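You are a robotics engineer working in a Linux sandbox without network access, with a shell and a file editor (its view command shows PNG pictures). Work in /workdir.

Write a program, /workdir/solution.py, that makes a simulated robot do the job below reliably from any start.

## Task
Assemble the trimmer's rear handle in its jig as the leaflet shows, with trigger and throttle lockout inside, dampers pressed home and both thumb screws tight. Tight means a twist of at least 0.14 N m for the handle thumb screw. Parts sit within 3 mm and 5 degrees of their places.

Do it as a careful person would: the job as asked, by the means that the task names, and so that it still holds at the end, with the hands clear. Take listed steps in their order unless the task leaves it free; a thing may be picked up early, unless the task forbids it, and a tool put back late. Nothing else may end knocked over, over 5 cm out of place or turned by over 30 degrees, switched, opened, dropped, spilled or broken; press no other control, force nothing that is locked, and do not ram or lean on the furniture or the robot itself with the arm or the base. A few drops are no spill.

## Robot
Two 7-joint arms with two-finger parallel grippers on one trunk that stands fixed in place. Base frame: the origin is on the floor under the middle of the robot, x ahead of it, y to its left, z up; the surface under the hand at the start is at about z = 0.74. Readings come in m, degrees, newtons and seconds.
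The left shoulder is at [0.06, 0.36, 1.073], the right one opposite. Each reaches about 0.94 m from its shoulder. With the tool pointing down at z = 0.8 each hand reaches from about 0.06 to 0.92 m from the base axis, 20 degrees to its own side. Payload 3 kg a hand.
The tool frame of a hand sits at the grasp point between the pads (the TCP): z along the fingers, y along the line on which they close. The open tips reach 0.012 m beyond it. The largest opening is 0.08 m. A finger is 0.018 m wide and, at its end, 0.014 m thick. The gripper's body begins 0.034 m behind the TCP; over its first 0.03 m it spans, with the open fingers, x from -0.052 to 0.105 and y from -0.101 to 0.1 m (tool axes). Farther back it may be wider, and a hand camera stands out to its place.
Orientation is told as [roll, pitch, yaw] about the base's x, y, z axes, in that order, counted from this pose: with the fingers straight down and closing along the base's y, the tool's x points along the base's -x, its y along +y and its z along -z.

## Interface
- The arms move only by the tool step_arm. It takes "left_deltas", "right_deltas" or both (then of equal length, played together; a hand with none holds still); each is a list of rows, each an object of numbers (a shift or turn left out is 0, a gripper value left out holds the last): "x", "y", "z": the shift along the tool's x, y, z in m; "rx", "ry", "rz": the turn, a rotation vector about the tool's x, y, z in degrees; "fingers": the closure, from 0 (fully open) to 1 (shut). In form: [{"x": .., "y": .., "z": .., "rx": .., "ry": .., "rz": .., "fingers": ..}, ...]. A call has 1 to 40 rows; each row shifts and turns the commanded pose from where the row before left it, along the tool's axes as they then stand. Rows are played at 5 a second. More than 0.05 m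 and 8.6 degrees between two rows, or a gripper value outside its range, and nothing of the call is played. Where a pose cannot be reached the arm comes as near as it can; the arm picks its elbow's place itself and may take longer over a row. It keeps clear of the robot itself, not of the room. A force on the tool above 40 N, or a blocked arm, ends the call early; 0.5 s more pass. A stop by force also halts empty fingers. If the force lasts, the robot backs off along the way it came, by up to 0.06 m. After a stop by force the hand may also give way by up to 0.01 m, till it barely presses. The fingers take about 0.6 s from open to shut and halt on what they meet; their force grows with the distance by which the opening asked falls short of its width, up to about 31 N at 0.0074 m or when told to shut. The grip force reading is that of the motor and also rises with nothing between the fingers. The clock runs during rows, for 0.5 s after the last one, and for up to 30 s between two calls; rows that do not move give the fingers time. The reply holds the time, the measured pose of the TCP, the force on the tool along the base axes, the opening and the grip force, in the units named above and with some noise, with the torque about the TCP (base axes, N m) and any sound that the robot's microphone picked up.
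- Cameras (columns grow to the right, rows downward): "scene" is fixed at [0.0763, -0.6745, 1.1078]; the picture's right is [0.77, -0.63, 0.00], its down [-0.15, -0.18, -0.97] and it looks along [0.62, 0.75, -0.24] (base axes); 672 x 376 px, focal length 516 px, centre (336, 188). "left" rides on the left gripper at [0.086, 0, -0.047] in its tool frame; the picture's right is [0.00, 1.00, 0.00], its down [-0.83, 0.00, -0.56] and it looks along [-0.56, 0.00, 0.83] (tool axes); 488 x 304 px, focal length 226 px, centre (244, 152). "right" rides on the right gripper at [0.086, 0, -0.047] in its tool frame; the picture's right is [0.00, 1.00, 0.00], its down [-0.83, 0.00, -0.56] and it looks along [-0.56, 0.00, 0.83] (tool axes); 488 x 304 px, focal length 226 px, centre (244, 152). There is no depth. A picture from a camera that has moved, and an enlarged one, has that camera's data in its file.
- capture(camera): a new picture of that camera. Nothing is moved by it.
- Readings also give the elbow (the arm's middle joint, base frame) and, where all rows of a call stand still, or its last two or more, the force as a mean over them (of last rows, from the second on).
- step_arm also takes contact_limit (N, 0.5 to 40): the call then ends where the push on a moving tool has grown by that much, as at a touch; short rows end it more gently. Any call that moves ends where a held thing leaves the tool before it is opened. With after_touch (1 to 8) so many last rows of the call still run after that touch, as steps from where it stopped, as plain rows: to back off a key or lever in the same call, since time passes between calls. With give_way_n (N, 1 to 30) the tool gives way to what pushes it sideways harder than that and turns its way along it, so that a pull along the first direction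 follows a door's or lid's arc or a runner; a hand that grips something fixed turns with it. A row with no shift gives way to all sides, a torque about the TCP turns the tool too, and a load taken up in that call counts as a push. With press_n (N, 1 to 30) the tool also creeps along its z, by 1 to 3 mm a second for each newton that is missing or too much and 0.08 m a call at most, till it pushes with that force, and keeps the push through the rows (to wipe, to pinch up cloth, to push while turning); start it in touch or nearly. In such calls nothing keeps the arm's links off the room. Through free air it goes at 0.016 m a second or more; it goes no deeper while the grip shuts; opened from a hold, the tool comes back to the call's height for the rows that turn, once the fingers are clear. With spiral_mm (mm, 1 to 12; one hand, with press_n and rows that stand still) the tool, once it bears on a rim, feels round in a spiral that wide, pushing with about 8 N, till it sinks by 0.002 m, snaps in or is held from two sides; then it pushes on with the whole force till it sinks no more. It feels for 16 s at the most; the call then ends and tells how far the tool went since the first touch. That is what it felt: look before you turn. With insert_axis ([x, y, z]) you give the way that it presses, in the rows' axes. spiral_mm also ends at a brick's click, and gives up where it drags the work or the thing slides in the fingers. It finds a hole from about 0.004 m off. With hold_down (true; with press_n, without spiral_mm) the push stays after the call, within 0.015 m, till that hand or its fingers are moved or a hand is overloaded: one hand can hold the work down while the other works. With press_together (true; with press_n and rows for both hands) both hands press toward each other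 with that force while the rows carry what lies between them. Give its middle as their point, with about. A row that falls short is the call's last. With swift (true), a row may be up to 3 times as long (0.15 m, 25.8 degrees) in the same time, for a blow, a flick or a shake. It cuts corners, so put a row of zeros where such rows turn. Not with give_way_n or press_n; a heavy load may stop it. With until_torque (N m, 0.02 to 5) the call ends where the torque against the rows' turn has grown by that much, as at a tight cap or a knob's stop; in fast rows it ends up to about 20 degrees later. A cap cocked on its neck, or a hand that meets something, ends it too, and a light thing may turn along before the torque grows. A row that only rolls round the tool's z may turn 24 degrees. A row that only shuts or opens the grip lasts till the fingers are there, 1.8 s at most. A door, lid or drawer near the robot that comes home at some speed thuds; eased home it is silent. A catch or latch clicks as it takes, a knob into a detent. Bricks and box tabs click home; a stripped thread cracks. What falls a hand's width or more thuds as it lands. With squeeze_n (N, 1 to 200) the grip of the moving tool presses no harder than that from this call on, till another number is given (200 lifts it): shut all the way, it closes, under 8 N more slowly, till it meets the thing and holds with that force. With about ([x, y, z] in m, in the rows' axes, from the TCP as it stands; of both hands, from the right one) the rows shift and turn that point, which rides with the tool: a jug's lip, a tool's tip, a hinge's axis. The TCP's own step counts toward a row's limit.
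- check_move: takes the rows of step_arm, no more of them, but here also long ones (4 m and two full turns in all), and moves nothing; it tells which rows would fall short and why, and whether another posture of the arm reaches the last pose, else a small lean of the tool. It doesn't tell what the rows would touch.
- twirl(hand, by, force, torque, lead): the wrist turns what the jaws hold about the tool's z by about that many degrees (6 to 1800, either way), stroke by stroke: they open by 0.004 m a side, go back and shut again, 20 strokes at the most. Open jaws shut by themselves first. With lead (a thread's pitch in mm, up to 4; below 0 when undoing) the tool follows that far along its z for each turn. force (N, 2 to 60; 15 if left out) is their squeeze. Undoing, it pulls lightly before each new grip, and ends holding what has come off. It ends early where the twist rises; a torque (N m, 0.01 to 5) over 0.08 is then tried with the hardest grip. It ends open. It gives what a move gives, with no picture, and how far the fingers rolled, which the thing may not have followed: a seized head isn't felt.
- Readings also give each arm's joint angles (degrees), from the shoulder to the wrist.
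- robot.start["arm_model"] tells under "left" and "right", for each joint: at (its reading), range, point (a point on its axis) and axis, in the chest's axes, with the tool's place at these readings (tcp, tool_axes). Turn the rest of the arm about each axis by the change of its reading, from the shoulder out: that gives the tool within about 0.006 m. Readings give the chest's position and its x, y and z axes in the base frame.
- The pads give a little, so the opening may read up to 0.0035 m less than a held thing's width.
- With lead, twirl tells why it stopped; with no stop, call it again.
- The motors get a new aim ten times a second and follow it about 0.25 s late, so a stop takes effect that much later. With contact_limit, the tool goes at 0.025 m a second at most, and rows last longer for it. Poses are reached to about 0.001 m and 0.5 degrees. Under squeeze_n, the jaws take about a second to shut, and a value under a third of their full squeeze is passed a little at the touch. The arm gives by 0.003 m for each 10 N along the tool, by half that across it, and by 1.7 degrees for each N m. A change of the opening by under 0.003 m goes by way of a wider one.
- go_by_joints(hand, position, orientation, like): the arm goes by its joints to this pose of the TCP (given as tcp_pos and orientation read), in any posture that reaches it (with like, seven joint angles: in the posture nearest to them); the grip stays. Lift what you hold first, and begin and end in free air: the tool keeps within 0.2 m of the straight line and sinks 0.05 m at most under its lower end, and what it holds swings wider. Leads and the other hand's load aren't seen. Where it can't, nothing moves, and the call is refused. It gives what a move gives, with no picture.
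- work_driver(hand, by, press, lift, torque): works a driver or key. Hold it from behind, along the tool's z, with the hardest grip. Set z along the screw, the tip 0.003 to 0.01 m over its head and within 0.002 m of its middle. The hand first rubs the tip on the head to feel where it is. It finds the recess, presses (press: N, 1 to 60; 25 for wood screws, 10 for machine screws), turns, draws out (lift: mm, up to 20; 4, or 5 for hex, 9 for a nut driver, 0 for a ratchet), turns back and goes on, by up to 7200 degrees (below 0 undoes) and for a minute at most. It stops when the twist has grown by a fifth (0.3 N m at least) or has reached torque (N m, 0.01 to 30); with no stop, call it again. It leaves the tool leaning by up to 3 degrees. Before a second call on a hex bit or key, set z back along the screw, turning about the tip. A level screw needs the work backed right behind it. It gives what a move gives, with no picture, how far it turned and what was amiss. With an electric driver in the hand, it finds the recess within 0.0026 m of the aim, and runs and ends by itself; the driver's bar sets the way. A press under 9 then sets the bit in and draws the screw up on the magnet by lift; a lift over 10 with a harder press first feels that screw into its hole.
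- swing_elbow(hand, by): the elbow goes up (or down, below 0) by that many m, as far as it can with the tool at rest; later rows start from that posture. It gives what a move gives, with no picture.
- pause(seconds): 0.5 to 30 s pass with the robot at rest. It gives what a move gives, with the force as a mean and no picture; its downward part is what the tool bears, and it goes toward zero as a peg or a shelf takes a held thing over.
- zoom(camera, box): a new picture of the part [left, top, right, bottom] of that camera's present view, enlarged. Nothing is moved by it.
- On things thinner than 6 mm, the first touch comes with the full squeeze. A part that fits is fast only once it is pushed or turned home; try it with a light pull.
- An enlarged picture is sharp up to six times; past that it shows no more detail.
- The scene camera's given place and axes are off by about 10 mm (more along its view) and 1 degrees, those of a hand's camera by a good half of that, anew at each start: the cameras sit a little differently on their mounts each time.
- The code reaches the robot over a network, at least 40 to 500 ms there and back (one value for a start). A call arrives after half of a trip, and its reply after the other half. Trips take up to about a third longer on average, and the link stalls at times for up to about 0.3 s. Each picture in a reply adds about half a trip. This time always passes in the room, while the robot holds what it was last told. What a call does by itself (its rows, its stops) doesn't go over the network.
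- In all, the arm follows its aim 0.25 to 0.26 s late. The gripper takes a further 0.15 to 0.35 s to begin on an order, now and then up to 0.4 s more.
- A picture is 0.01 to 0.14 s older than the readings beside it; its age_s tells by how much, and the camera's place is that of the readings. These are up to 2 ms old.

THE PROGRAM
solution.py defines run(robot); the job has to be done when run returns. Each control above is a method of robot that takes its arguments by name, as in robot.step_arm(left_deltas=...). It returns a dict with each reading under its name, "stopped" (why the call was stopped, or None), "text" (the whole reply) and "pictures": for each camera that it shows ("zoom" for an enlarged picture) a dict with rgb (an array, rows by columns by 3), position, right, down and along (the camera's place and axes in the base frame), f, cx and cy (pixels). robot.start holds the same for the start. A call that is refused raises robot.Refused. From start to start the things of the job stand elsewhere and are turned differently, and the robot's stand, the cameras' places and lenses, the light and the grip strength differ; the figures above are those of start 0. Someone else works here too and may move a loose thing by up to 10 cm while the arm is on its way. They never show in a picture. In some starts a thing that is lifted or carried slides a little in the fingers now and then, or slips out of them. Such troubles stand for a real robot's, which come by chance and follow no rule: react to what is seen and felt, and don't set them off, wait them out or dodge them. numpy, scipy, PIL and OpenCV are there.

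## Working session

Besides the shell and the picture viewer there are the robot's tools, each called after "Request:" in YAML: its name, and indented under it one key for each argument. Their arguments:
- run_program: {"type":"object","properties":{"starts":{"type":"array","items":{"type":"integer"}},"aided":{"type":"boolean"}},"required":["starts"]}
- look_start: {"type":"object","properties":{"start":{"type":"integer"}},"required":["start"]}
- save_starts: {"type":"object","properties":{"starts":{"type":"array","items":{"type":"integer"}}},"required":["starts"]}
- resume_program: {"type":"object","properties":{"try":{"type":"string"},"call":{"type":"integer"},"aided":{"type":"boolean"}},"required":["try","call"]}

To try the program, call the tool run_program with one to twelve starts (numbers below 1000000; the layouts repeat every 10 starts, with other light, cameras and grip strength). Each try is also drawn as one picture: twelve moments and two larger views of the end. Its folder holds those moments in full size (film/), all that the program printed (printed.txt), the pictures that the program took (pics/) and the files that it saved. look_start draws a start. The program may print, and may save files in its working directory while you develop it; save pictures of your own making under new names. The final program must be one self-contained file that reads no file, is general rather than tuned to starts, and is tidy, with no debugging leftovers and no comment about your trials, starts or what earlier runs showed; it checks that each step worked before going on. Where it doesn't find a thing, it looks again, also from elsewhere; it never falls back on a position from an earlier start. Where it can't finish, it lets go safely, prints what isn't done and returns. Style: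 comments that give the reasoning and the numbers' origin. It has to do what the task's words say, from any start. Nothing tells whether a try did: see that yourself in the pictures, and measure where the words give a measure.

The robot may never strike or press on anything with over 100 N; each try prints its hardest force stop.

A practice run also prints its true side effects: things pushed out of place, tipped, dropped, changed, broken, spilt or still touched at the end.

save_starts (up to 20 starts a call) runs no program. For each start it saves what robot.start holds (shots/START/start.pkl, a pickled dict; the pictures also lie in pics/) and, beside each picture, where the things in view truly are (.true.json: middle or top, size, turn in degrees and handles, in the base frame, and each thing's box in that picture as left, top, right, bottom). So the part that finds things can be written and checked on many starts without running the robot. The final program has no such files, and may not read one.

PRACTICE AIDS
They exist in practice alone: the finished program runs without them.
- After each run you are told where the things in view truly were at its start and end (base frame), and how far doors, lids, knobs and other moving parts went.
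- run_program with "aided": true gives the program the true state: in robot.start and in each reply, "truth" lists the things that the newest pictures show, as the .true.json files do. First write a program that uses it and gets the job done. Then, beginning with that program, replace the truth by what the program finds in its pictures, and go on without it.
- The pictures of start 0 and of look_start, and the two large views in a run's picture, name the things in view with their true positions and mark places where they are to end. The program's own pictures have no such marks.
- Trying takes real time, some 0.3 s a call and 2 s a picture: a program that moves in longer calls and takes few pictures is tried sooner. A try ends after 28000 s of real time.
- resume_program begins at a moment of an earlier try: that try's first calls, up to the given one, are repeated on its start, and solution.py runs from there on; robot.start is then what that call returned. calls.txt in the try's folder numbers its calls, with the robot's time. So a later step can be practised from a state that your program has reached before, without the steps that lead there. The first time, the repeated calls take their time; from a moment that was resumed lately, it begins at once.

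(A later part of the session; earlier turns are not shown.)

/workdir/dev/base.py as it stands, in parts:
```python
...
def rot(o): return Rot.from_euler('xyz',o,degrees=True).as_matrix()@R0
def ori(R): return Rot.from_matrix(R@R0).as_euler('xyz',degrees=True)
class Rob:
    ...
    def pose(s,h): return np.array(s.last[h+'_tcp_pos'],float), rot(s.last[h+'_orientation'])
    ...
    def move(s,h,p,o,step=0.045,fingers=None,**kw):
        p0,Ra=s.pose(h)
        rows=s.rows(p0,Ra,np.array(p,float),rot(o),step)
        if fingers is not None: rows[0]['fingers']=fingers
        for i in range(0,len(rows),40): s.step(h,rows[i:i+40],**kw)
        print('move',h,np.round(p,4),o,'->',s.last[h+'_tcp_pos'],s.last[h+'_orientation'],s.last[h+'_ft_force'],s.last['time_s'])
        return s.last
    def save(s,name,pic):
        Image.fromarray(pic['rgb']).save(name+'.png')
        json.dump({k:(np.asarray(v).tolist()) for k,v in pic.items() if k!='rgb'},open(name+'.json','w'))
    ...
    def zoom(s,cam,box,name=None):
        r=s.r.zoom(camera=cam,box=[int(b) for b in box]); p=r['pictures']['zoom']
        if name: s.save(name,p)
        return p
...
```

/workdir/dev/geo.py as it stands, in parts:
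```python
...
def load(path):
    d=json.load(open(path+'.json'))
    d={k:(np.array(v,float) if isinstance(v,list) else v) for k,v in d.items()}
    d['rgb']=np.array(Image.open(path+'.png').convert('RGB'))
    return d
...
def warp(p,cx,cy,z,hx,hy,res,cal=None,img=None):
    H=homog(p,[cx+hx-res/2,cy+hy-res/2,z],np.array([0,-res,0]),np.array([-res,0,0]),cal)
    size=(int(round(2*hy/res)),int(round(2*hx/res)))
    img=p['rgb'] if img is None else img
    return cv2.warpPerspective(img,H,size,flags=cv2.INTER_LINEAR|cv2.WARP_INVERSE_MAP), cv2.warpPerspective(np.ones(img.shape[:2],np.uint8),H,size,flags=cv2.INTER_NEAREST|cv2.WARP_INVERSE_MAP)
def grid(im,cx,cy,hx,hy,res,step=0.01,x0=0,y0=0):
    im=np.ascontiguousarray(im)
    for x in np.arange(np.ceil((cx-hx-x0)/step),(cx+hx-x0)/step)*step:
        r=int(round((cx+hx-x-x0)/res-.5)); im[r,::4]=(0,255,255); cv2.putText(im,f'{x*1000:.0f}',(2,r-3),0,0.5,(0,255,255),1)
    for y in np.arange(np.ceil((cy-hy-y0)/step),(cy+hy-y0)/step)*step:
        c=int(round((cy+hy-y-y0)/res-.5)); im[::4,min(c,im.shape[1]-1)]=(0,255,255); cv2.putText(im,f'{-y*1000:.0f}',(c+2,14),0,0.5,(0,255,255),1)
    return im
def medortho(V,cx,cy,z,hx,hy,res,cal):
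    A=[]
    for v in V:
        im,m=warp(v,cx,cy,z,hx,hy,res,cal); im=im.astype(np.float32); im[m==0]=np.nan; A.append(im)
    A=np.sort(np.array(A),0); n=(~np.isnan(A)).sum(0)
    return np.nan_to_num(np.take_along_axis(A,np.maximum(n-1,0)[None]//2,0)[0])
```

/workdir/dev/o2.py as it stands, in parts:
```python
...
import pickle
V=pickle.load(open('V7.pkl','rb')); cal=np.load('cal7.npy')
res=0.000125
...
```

View /workdir/pics/a.png

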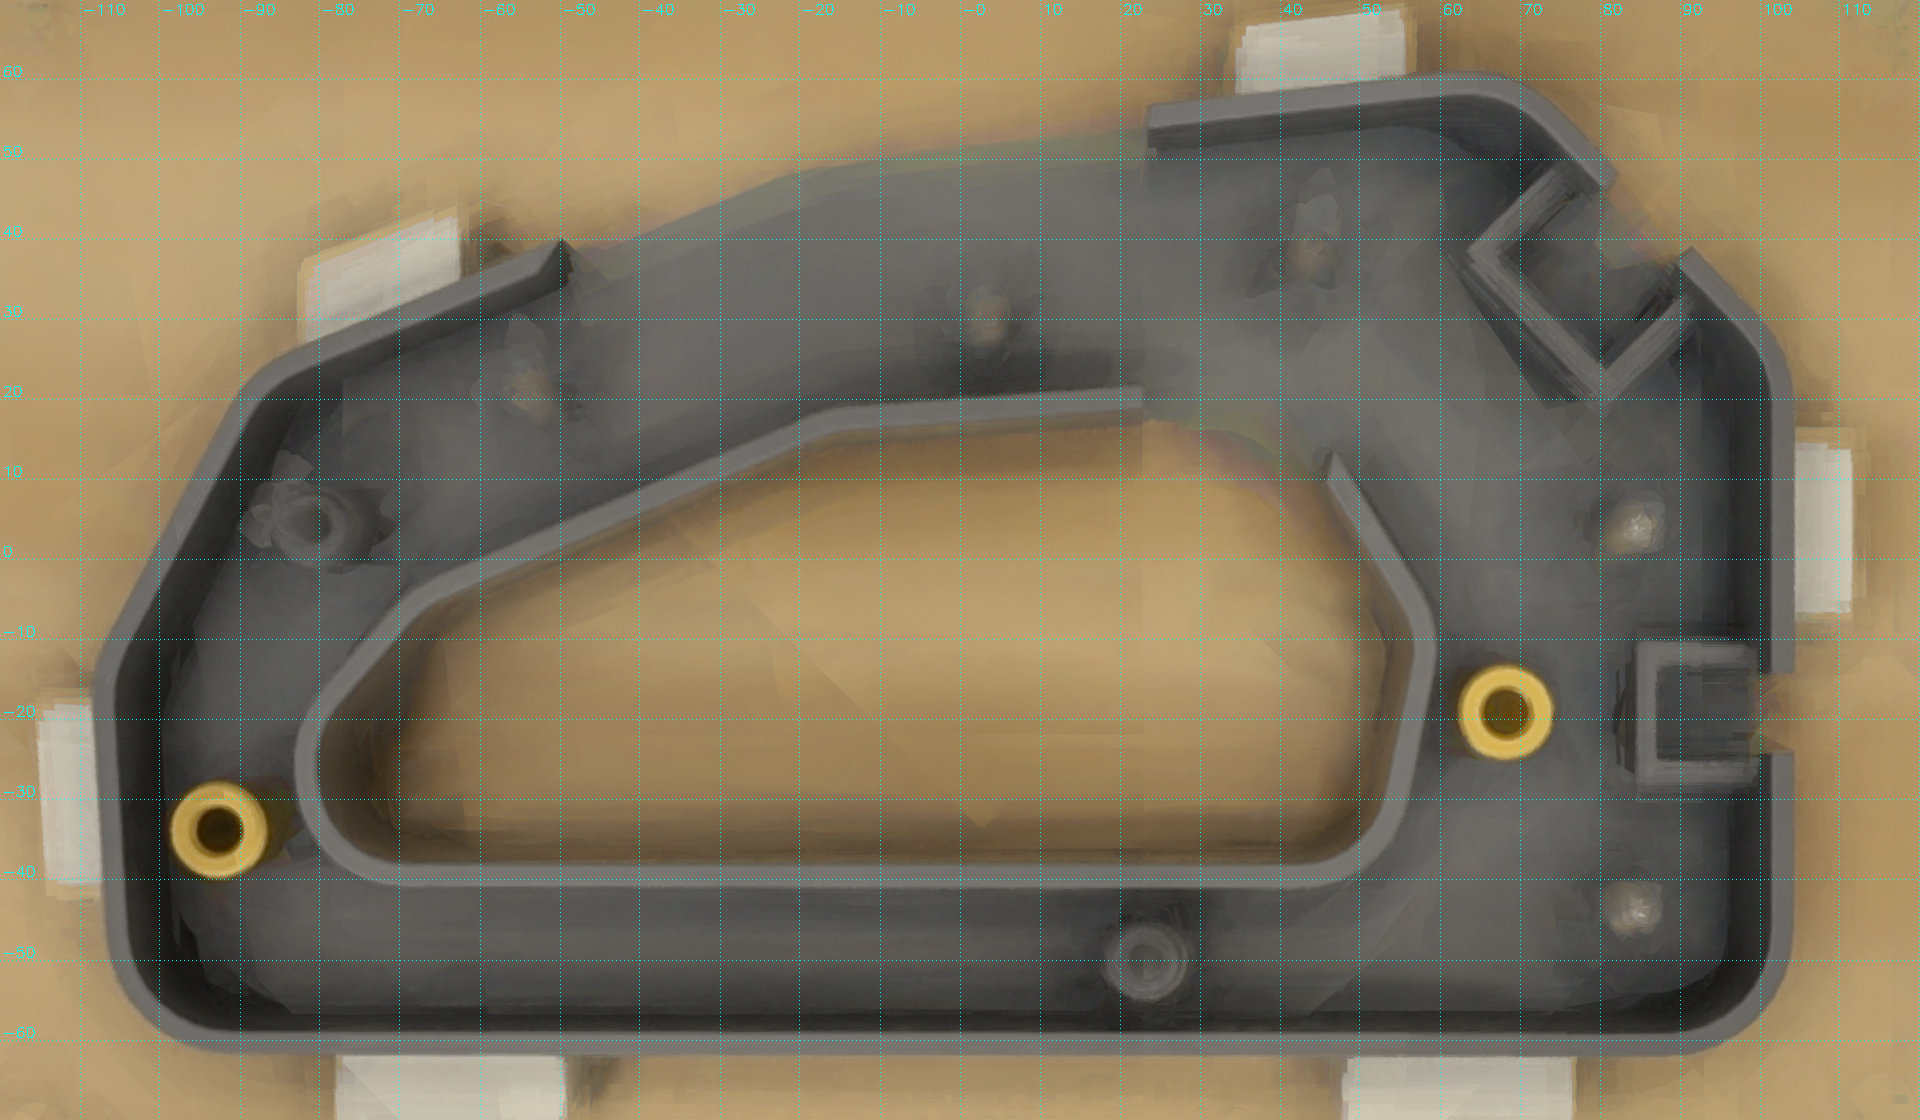

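```bash
cd /workdir; cat >> dev/base.py <<'E'
    def lookat(s,h,P,yaw,pitch,dist,Z,name,up=0.1):
        R=Rot.from_euler('z',yaw,degrees=True).as_matrix()@rot([0,pitch,0])
        al=R@np.array([-0.56,0,0.83]); dn=R@np.array([-0.83,0,-0.56])
        v=al-up*dn; v/=np.linalg.norm(v)
        p=np.array(P)-v*dist-R@np.array([0.086,0,-0.047])
        if p[2]<0.80: p=p-v*(p[2]-0.80)/v[2]
        s.move(h,p,[float(a) for a in ori(R)])
        s.last=s.r.pause(seconds=0.7)
        p,R=s.pose(h); c=p+R@np.array([0.086,0,-0.047])
        q=R.T@(np.array(P)-c); w=q@[-0.56,0,0.83]
        u=244+226.3*q[1]/w-6; v=152+226.3*(q@[-0.83,0,-0.56])/w-6
        W,H={2:(244,152),3:(183,114),4:(122,76)}[Z]
        l=int(np.clip(u-W/2,0,488-W)); t=int(np.clip(v-H/2,0,304-H))
        return s.zoom(h,[l,t,l+W,t+H],name)
E
cat dev/base.py > solution.py; cat >> solution.py <<'E'
def run(robot):
    b=Rob(robot)
    b.move('left',[0.35,0.50,1.05],[0,0,0])
    b.move('right',[0.6,-0.3,0.95],[0,0,0])
    parts=dict(switch=[0.594,-0.318,0.749],guide=[0.604,-0.43,0.749],damper=[0.661,-0.544,0.749],screw=[0.675,-0.445,0.757],trig=[0.641,-0.01,0.749],lock=[0.734,0.067,0.749],spring=[0.904,-0.338,0.749],
      pinA=[0.805,-0.243,0.768],pinB=[0.799,-0.203,0.768],pinC=[0.782,-0.13,0.768],pinD=[0.773,-0.283,0.768],pinE=[0.726,-0.283,0.768],pockS=[0.805,-0.277,0.762],pockG=[0.75,-0.292,0.762],dowel=[0.719,-0.222,0.768])
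    for n,P in parts.items():
        vs=[(0,0),(-70,0),(70,0),(0,30),(140,0),(190,0)]
        if n=='lock': vs=[(30,-8),(-60,0),(100,0),(30,0)]
        if n=='spring': vs=[(0,-25),(30,-25),(-30,-25)]
        if n[:3] in('pin','poc','dow'): vs=[(0,0),(-70,0),(70,0),(170,0)]
        for k,(yaw,pitch) in enumerate(vs):
            if yaw<0 and k>0 or k==0:
                p,R=b.pose('right'); 
                if abs(ori(R)[2])>100: b.move('right',[p[0]-0.03,p[1],0.86],[0,0,80])
            if k==0: b.move('right',[min(P[0]-0.03,0.75),P[1],0.87],[0,0,0])
            b.lookat('right',P,yaw,pitch,0.19 if n=='lock' else 0.13,3 if n in('lock','trig') else 4,f'{n}_{k}',0.1 if n!='spring' else 0.0)
E
```

```text
(no output)
```

Request:
run_program:
  starts: [7]
  aided: true

```text
start 7: the program ran to its end; ended at 397 s after 236 calls; force stops 0; side effects: none; picture: runs/007_start7/film.png
truly, at the start (base frame, m): upper handle shell middle [0.888, 0.109, 0.747], turned -110.0 degrees; throttle trigger middle [0.641, -0.01, 0.749], turned 13.0 degrees; throttle lockout lever middle [0.734, 0.067, 0.749], turned -114.0 degrees; stop switch middle [0.594, -0.318, 0.749], turned -180.0 degrees; throttle cable guide middle [0.604, -0.43, 0.749], turned 66.0 degrees; vibration damper middle [0.661, -0.544, 0.749], turned -75.0 degrees; vibration damper middle [0.628, -0.183, 0.749], turned -154.0 degrees; handle thumb screw middle [0.796, -0.37, 0.757], turned -125.0 degrees; handle thumb screw middle [0.675, -0.445, 0.757], turned 97.0 degrees; lower handle shell middle [0.769, -0.199, 0.763], turned -90.0 degrees; line eyelet middle [0.665, -0.61, 0.75], turned -90.0 degrees
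truly, at the end (base frame, m): upper handle shell middle [0.888, 0.109, 0.747], turned -110.0 degrees; throttle trigger middle [0.641, -0.01, 0.749], turned 13.0 degrees; throttle lockout lever middle [0.734, 0.067, 0.749], turned -114.0 degrees; stop switch middle [0.594, -0.318, 0.749], turned -180.0 degrees; throttle cable guide middle [0.604, -0.43, 0.749], turned 66.0 degrees; vibration damper middle [0.628, -0.183, 0.749], turned -154.0 degrees; handle thumb screw middle [0.796, -0.37, 0.757], turned -125.0 degrees; handle thumb screw middle [0.675, -0.445, 0.757], turned 97.0 degrees; lower handle shell middle [0.769, -0.199, 0.763], turned -90.0 degrees; screw block middle [0.85, -0.45, 0.753], turned -90.0 degrees; leaflet middle [1.086, -0.246, 0.873], turned -89.0 degrees
ight [ 0.7343 -0.2601  0.8355] [0.0, 0.0, 70.00000000000001] -> [0.7335, -0.2597, 0.8345] [-0.1, 0.2, 70.2] [-0.8, 0.1, 0.1] 315.9
move right [ 0.702  -0.2788  0.8355] [0.0, 0.0, 170.0] -> [0.7022, -0.2791, 0.8355] [-0.1, 0.3, 170.2] [0.0, 0.0, 0.4] 320.9
move right [ 0.6722 -0.2789  0.86  ] [0, 0, 80] -> [0.6724, -0.279, 0.8605] [0.0, 0.0, 80.0] [-0.3, 0.1, -0.4] 325.8
move right [ 0.75  -0.277  0.87 ] [0, 0, 0] -> [0.75, -0.2762, 0.8697] [0.0, 0.4, -0.2] [0.0, -0.1, -0.1] 328.7
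move right [ 0.8294 -0.277   0.8295] [0.0, 0.0, 0.0] -> [0.8295, -0.2782, 0.8309] [0.0, 0.0, 0.1] [0.8, -0.5, 0.1] 330.6
move right [ 0.8133 -0.2999  0.8295] [0.0, 0.0, -70.00000000000001] -> [0.8131, -0.3002, 0.8303] [0.4, 0.0, -69.8] [0.2, 0.5, 0.2] 334.8
move right [ 0.8133 -0.2541  0.8295] [0.0, 0.0, 70.00000000000001] -> [0.8135, -0.2545, 0.8298] [0.0, 0.0, 70.0] [-0.4, 0.0, -0.1] 340.8
move right [ 0.781  -0.2728  0.8295] [0.0, 0.0, 170.0] -> [0.7807, -0.2722, 0.8299] [0.2, 0.1, 170.4] [-0.8, -0.6, 0.1] 345.9
move right [ 0.7514 -0.2725  0.86  ] [0, 0, 80] -> [0.7513, -0.2721, 0.8597] [0.0, -0.2, 80.0] [1.1, 0.0, -0.7] 351.4
move right [ 0.72  -0.292  0.87 ] [0, 0, 0] -> [0.7202, -0.2915, 0.87] [0.0, 0.1, 0.0] [-0.3, 0.3, -0.1] 354.3
move right [ 0.7744 -0.292   0.8295] [0.0, 0.0, 0.0] -> [0.7738, -0.2921, 0.8286] [0.0, 0.2, 0.3] [-0.3, -0.3, 0.4] 355.6
move right [ 0.7583 -0.3149  0.8295] [0.0, 0.0, -70.00000000000001] -> [0.758, -0.3149, 0.8304] [0.2, 0.0, -70.1] [0.1, 2.0, -0.5] 359.8
move right [ 0.7583 -0.2691  0.8295] [0.0, 0.0, 70.00000000000001] -> [0.7593, -0.2688, 0.8297] [-0.2, 0.3, 70.0] [0.3, 0.1, -0.3] 365.8
move right [ 0.726  -0.2878  0.8295] [0.0, 0.0, 170.0] -> [0.7259, -0.2882, 0.8306] [0.1, 0.1, 170.0] [-0.3, -0.1, 0.2] 370.9
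move right [ 0.6956 -0.2873  0.86  ] [0, 0, 80] -> [0.6959, -0.288, 0.8608] [0.3, 0.1, 79.7] [0.8, 0.2, -0.4] 375.8
move right [ 0.689 -0.222  0.87 ] [0, 0, 0] -> [0.6887, -0.2219, 0.8694] [0.0, 0.0, -0.1] [0.0, 1.1, 0.5] 378.4
move right [ 0.7434 -0.222   0.8355] [0.0, 0.0, 0.0] -> [0.7435, -0.223, 0.836] [0.0, 0.1, 0.2] [-0.4, 0.1, 0.1] 379.5
move right [ 0.7273 -0.2449  0.8355] [0.0, 0.0, -70.00000000000001] -> [0.728, -0.2438, 0.8358] [0.1, 0.2, -70.0] [-0.7, 0.7, 0.2] 383.8
move right [ 0.7273 -0.1991  0.8355] [0.0, 0.0, 70.00000000000001] -> [0.7275, -0.1994, 0.8359] [0.0, 0.0, 70.0] [-0.2, 0.4, 0.7] 389.8
move right [ 0.695  -0.2178  0.8355] [0.0, 0.0, 170.0] -> [0.6953, -0.217, 0.8357] [0.2, 0.0, 170.1] [0.5, 0.6, 1.1] 394.8
```

```bash
cd /workdir; cat > dev/sheet.py <<'E'
import sys,glob
from PIL import Image, ImageDraw
def sheet(files,out,cols=4,rot=True,size=(488,304)):
    W=Image.new('RGB',(size[0]*cols,size[1]*((len(files)+cols-1)//cols)))
    for k,f in enumerate(files):
        im=Image.open(f).convert('RGB')
        if im.size!=size: im=im.resize(size,Image.LANCZOS)
        if rot: im=im.rotate(180)
        ImageDraw.Draw(im).text((3,3),f.split('/')[-1],fill=(0,255,255))
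        W.paste(im,((k%cols)*size[0],(k//cols)*size[1]))
    W.save(out)
if __name__=='__main__': sheet(sys.argv[2:],sys.argv[1])
E
cd runs/007_start7; python3 ../../dev/sheet.py ../../pics/a.png switch_?.png guide_?.png damper_[03].png screw_[03].png spring_?.png;  python3 ../../dev/sheet.py ../../pics/b.png trig_?.png lock_?.png pin[ABD]_[02].png pock?_0.png dowel_[02].png
```

```text
(no output)
```

View /workdir/pics/a.png

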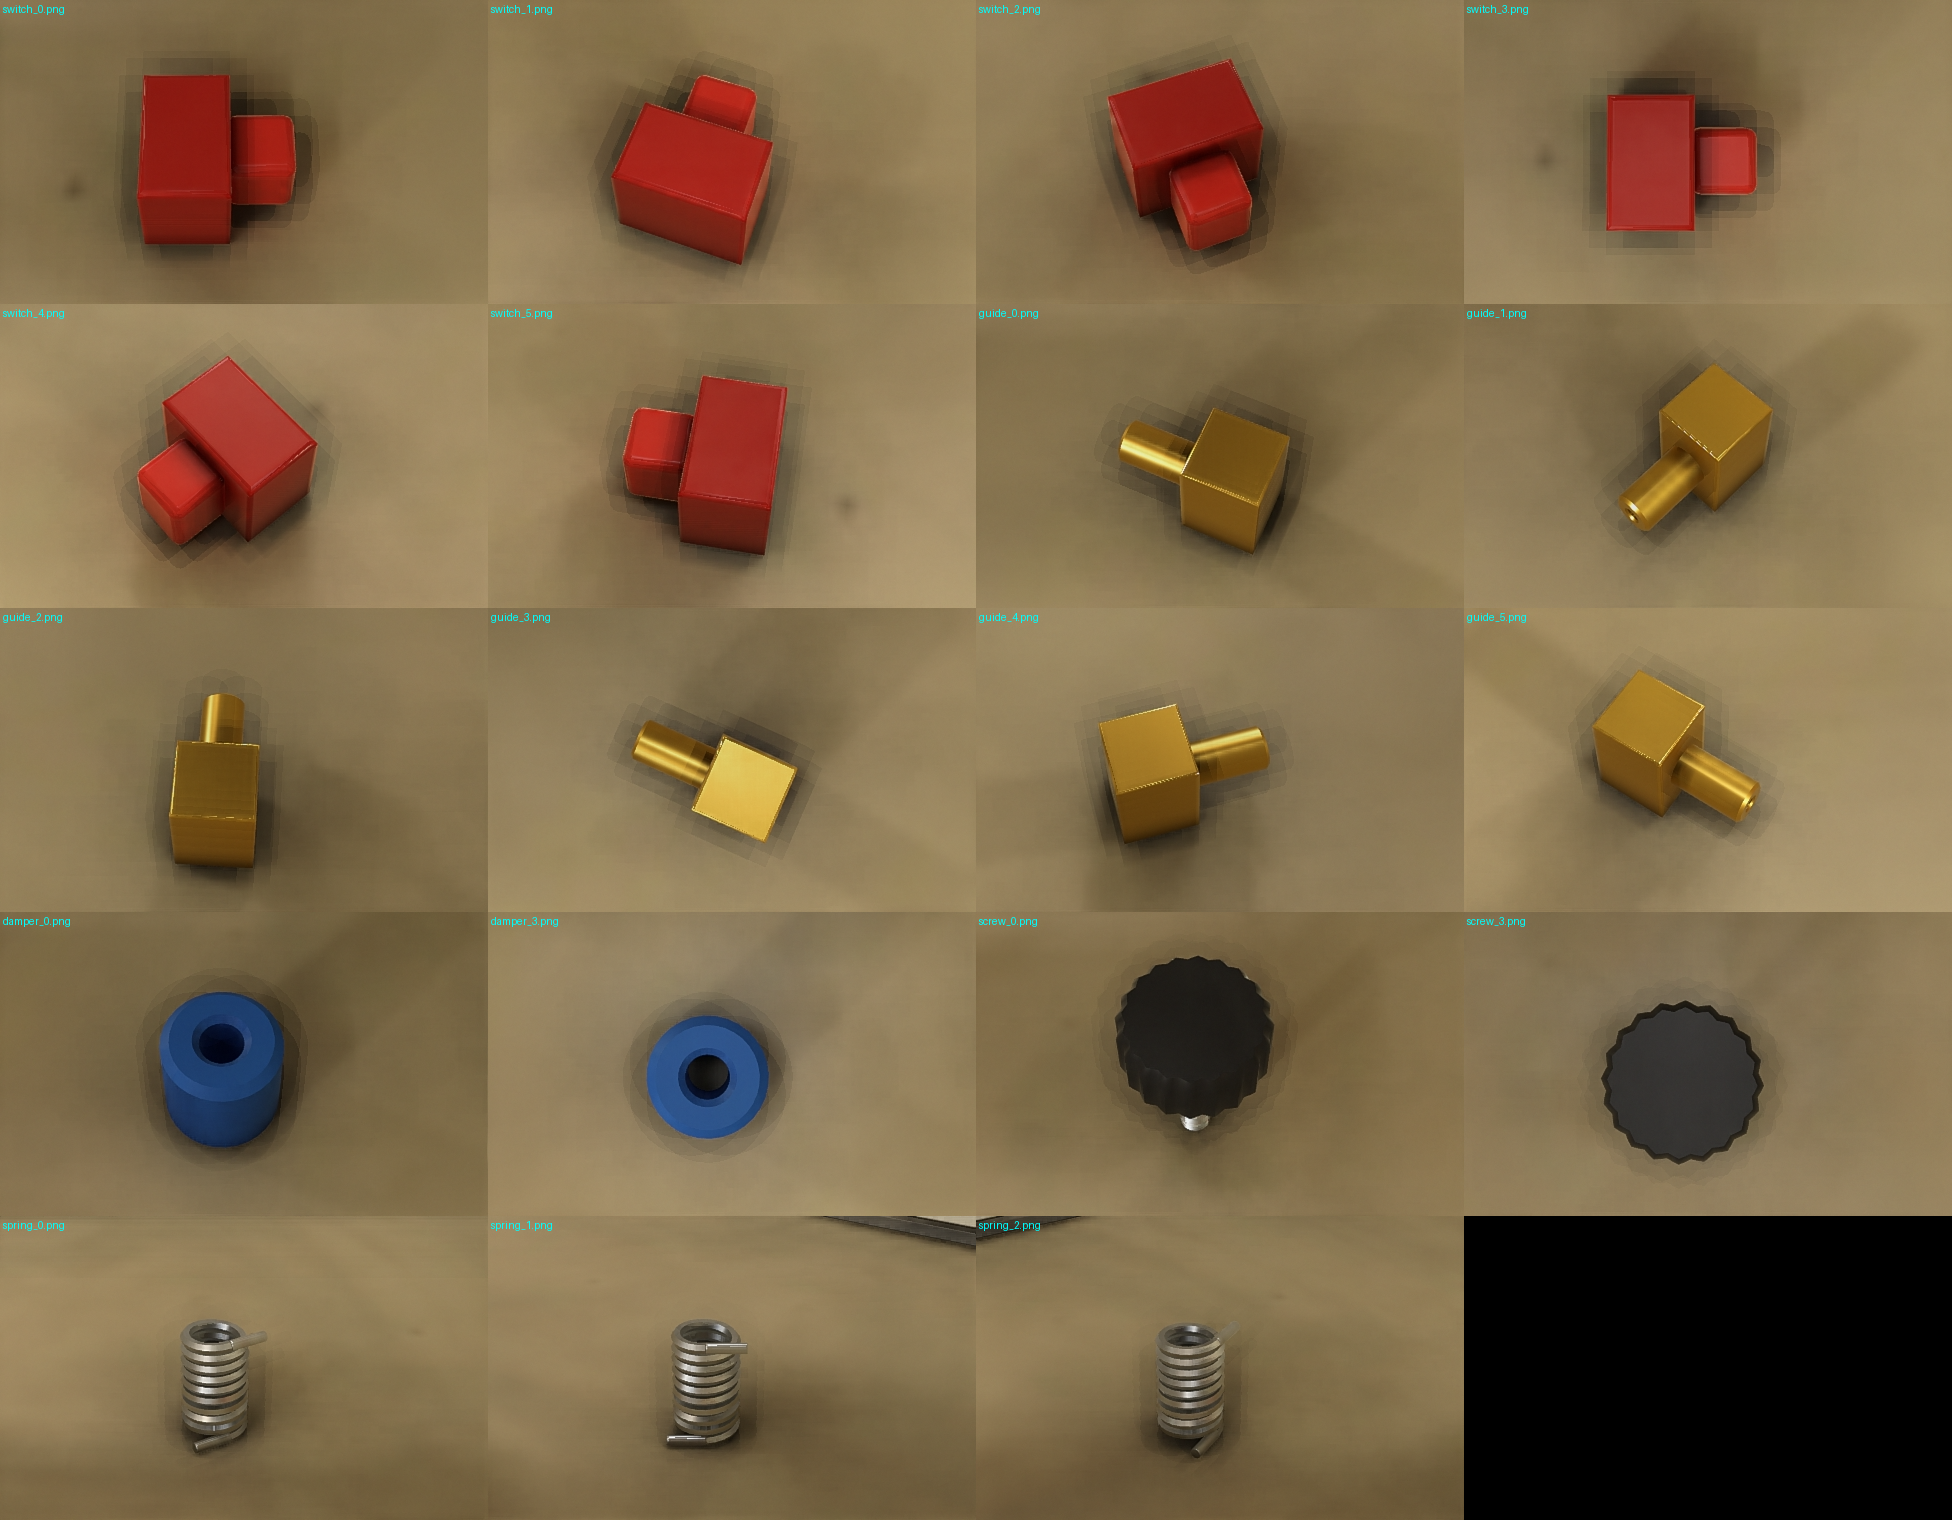

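View /workdir/pics/b.png

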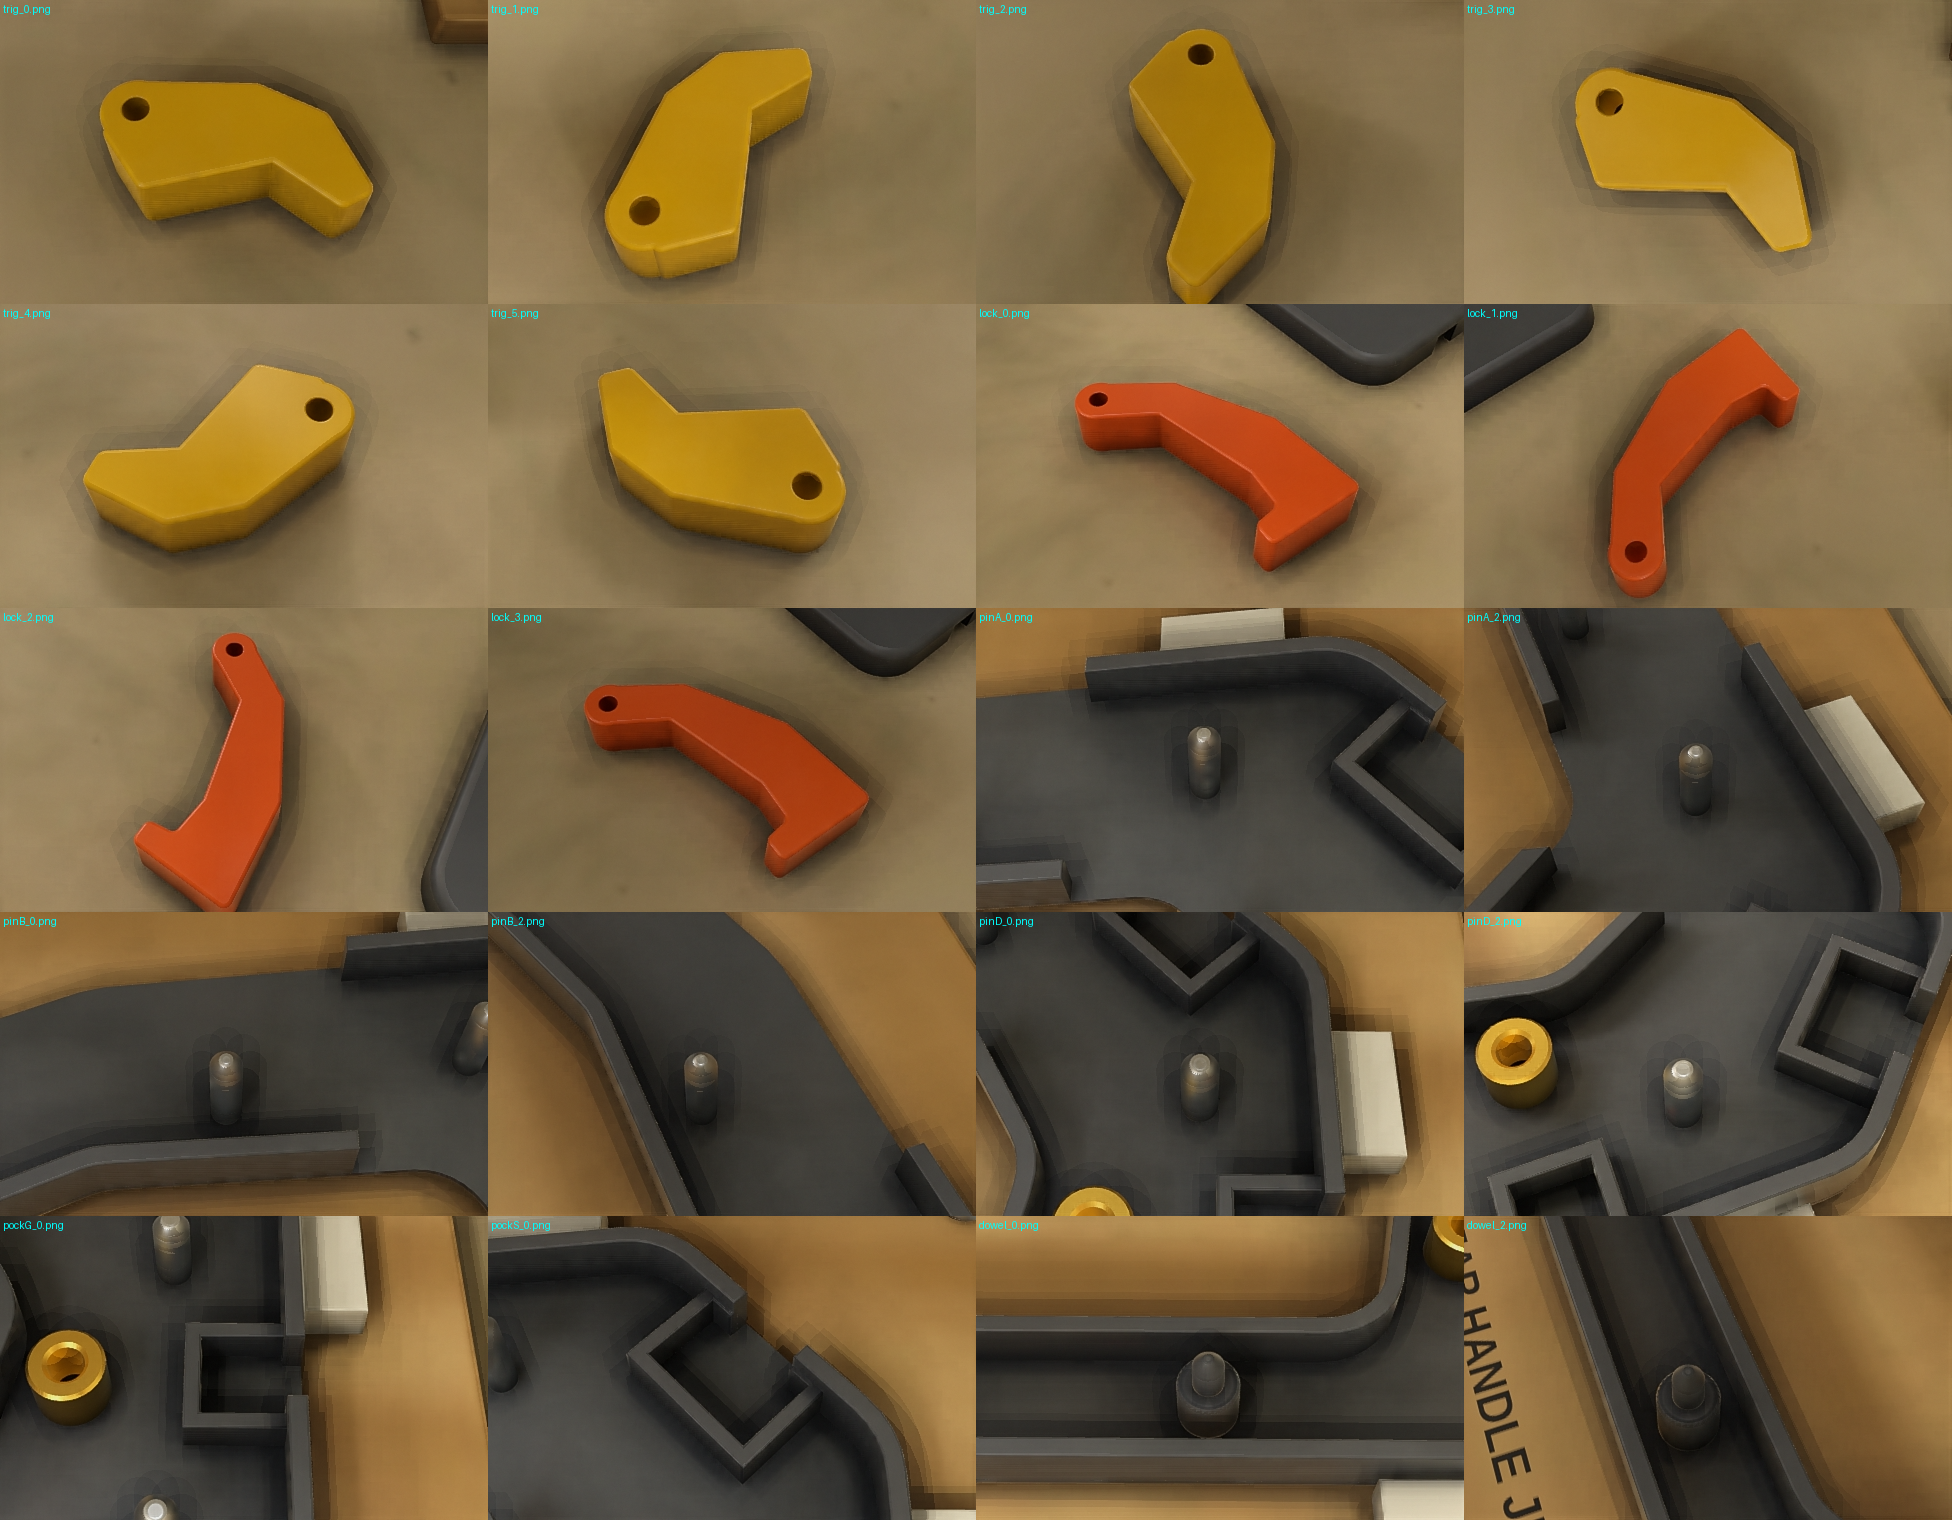

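```bash
cd /workdir/dev; cat > o3.py <<'E'
from geo import *
cal=np.load('cal7.npy'); R='../runs/007_start7/'
def L(n): return [load(f[:-4]) for f in sorted(glob.glob(R+n+'_?.png'))]
def focus(V,cx,cy,h,zs,res=0.0001):
    sc=[]
    for z in zs:
        G=[]
        for v in V:
            g=np.log(v['rgb'].astype(np.float32).mean(2)+10); im,m=warp(v,cx,cy,z,h,h,res,cal,g)
            im=cv2.GaussianBlur(im,(0,0),1.5); gm=np.hypot(cv2.Sobel(im,cv2.CV_32F,1,0),cv2.Sobel(im,cv2.CV_32F,0,1))
            G.append(np.sqrt(gm)*cv2.erode(m,np.ones((9,9))))
        sc.append((np.mean(G,0)**4).mean())
    return zs[np.argmax(sc)]
if __name__=='__main__':
  out=[]
  for n,x,y in [('pinA',0.805,-0.243),('pinB',0.799,-0.203),('pinC',0.782,-0.144),('pinD',0.773,-0.283),('pinE',0.726,-0.283),('dowel',0.719,-0.222),('pockS',0.805,-0.277),('pockG',0.75,-0.292)]:
    V=L(n)
    z=focus(V,x,y,0.005 if n[1]!='o' or n[0]=='d' else 0.01,np.arange(0.770,0.779,0.00025) if n[:2]!='po' else np.arange(0.762,0.767,0.00025))
    h=0.006 if n[:2]!='po' else 0.016; res=h/240
    A=[warp(v,x,y,z,h,h,res,cal)[0].astype(float) for v in V]
    im=np.mean(A,0); im=(255*(im/im.max())**0.8).astype(np.uint8)
    im=grid(im,x,y,h,h,res,0.002 if h<0.01 else 0.005,0.769,-0.199); cv2.putText(im,f'{n} {z:.4f}',(30,470),0,0.7,(255,255,0),2)
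    out.append(im)
  Image.fromarray(np.vstack([np.hstack(out[:4]),np.hstack(out[4:])])).save('../pics/a.png')
  out=[]
  for n,x,y,h in [('switch',0.594,-0.316,.018),('guide',0.604,-0.428,.018),('damper',0.661,-0.542,.012),('screw',0.675,-0.443,.014),('trig',0.641,-0.008,.036),('lock',0.734,0.069,.054)]:
    V=L(n)
    z=focus(V,x,y,h,np.arange(0.756,0.764,0.00025)+(0.015 if n=='screw' else 0),0.0002)
    res=h/320
    im=medortho(V,x,y,z,h,h,res,cal); im=(255*(im/im.max())**0.8).astype(np.uint8)
    im=grid(im,x,y,h,h,res,0.005 if h<0.02 else 0.01,x,y); cv2.putText(im,f'{n} {z:.4f}',(30,630),0,0.7,(255,255,0),2)
    out.append(im)
  Image.fromarray(np.vstack([np.hstack(out[:3]),np.hstack(out[3:])])).save('../pics/b.png')
E
time python3 o3.py
```

```text
Traceback (most recent call last):
  File "/workdir/dev/o3.py", line 22, in <module>
    im=grid(im,x,y,h,h,res,0.002 if h<0.01 else 0.005,0.769,-0.199); cv2.putText(im,f'{n} {z:.4f}',(30,470),0,0.7,(255,255,0),2)
  File "/workdir/dev/geo.py", line 62, in grid
    r=int(round((cx+hx-x-x0)/res-.5)); im[r,::4]=(0,255,255); cv2.putText(im,f'{x*1000:.0f}',(2,r-3),0,0.5,(0,255,255),1)
                                       ~~^^^^^^^
IndexError: index 480 is out of bounds for axis 0 with size 480

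real	0m7.387s
user	0m6.711s
sys	0m0.546s
```

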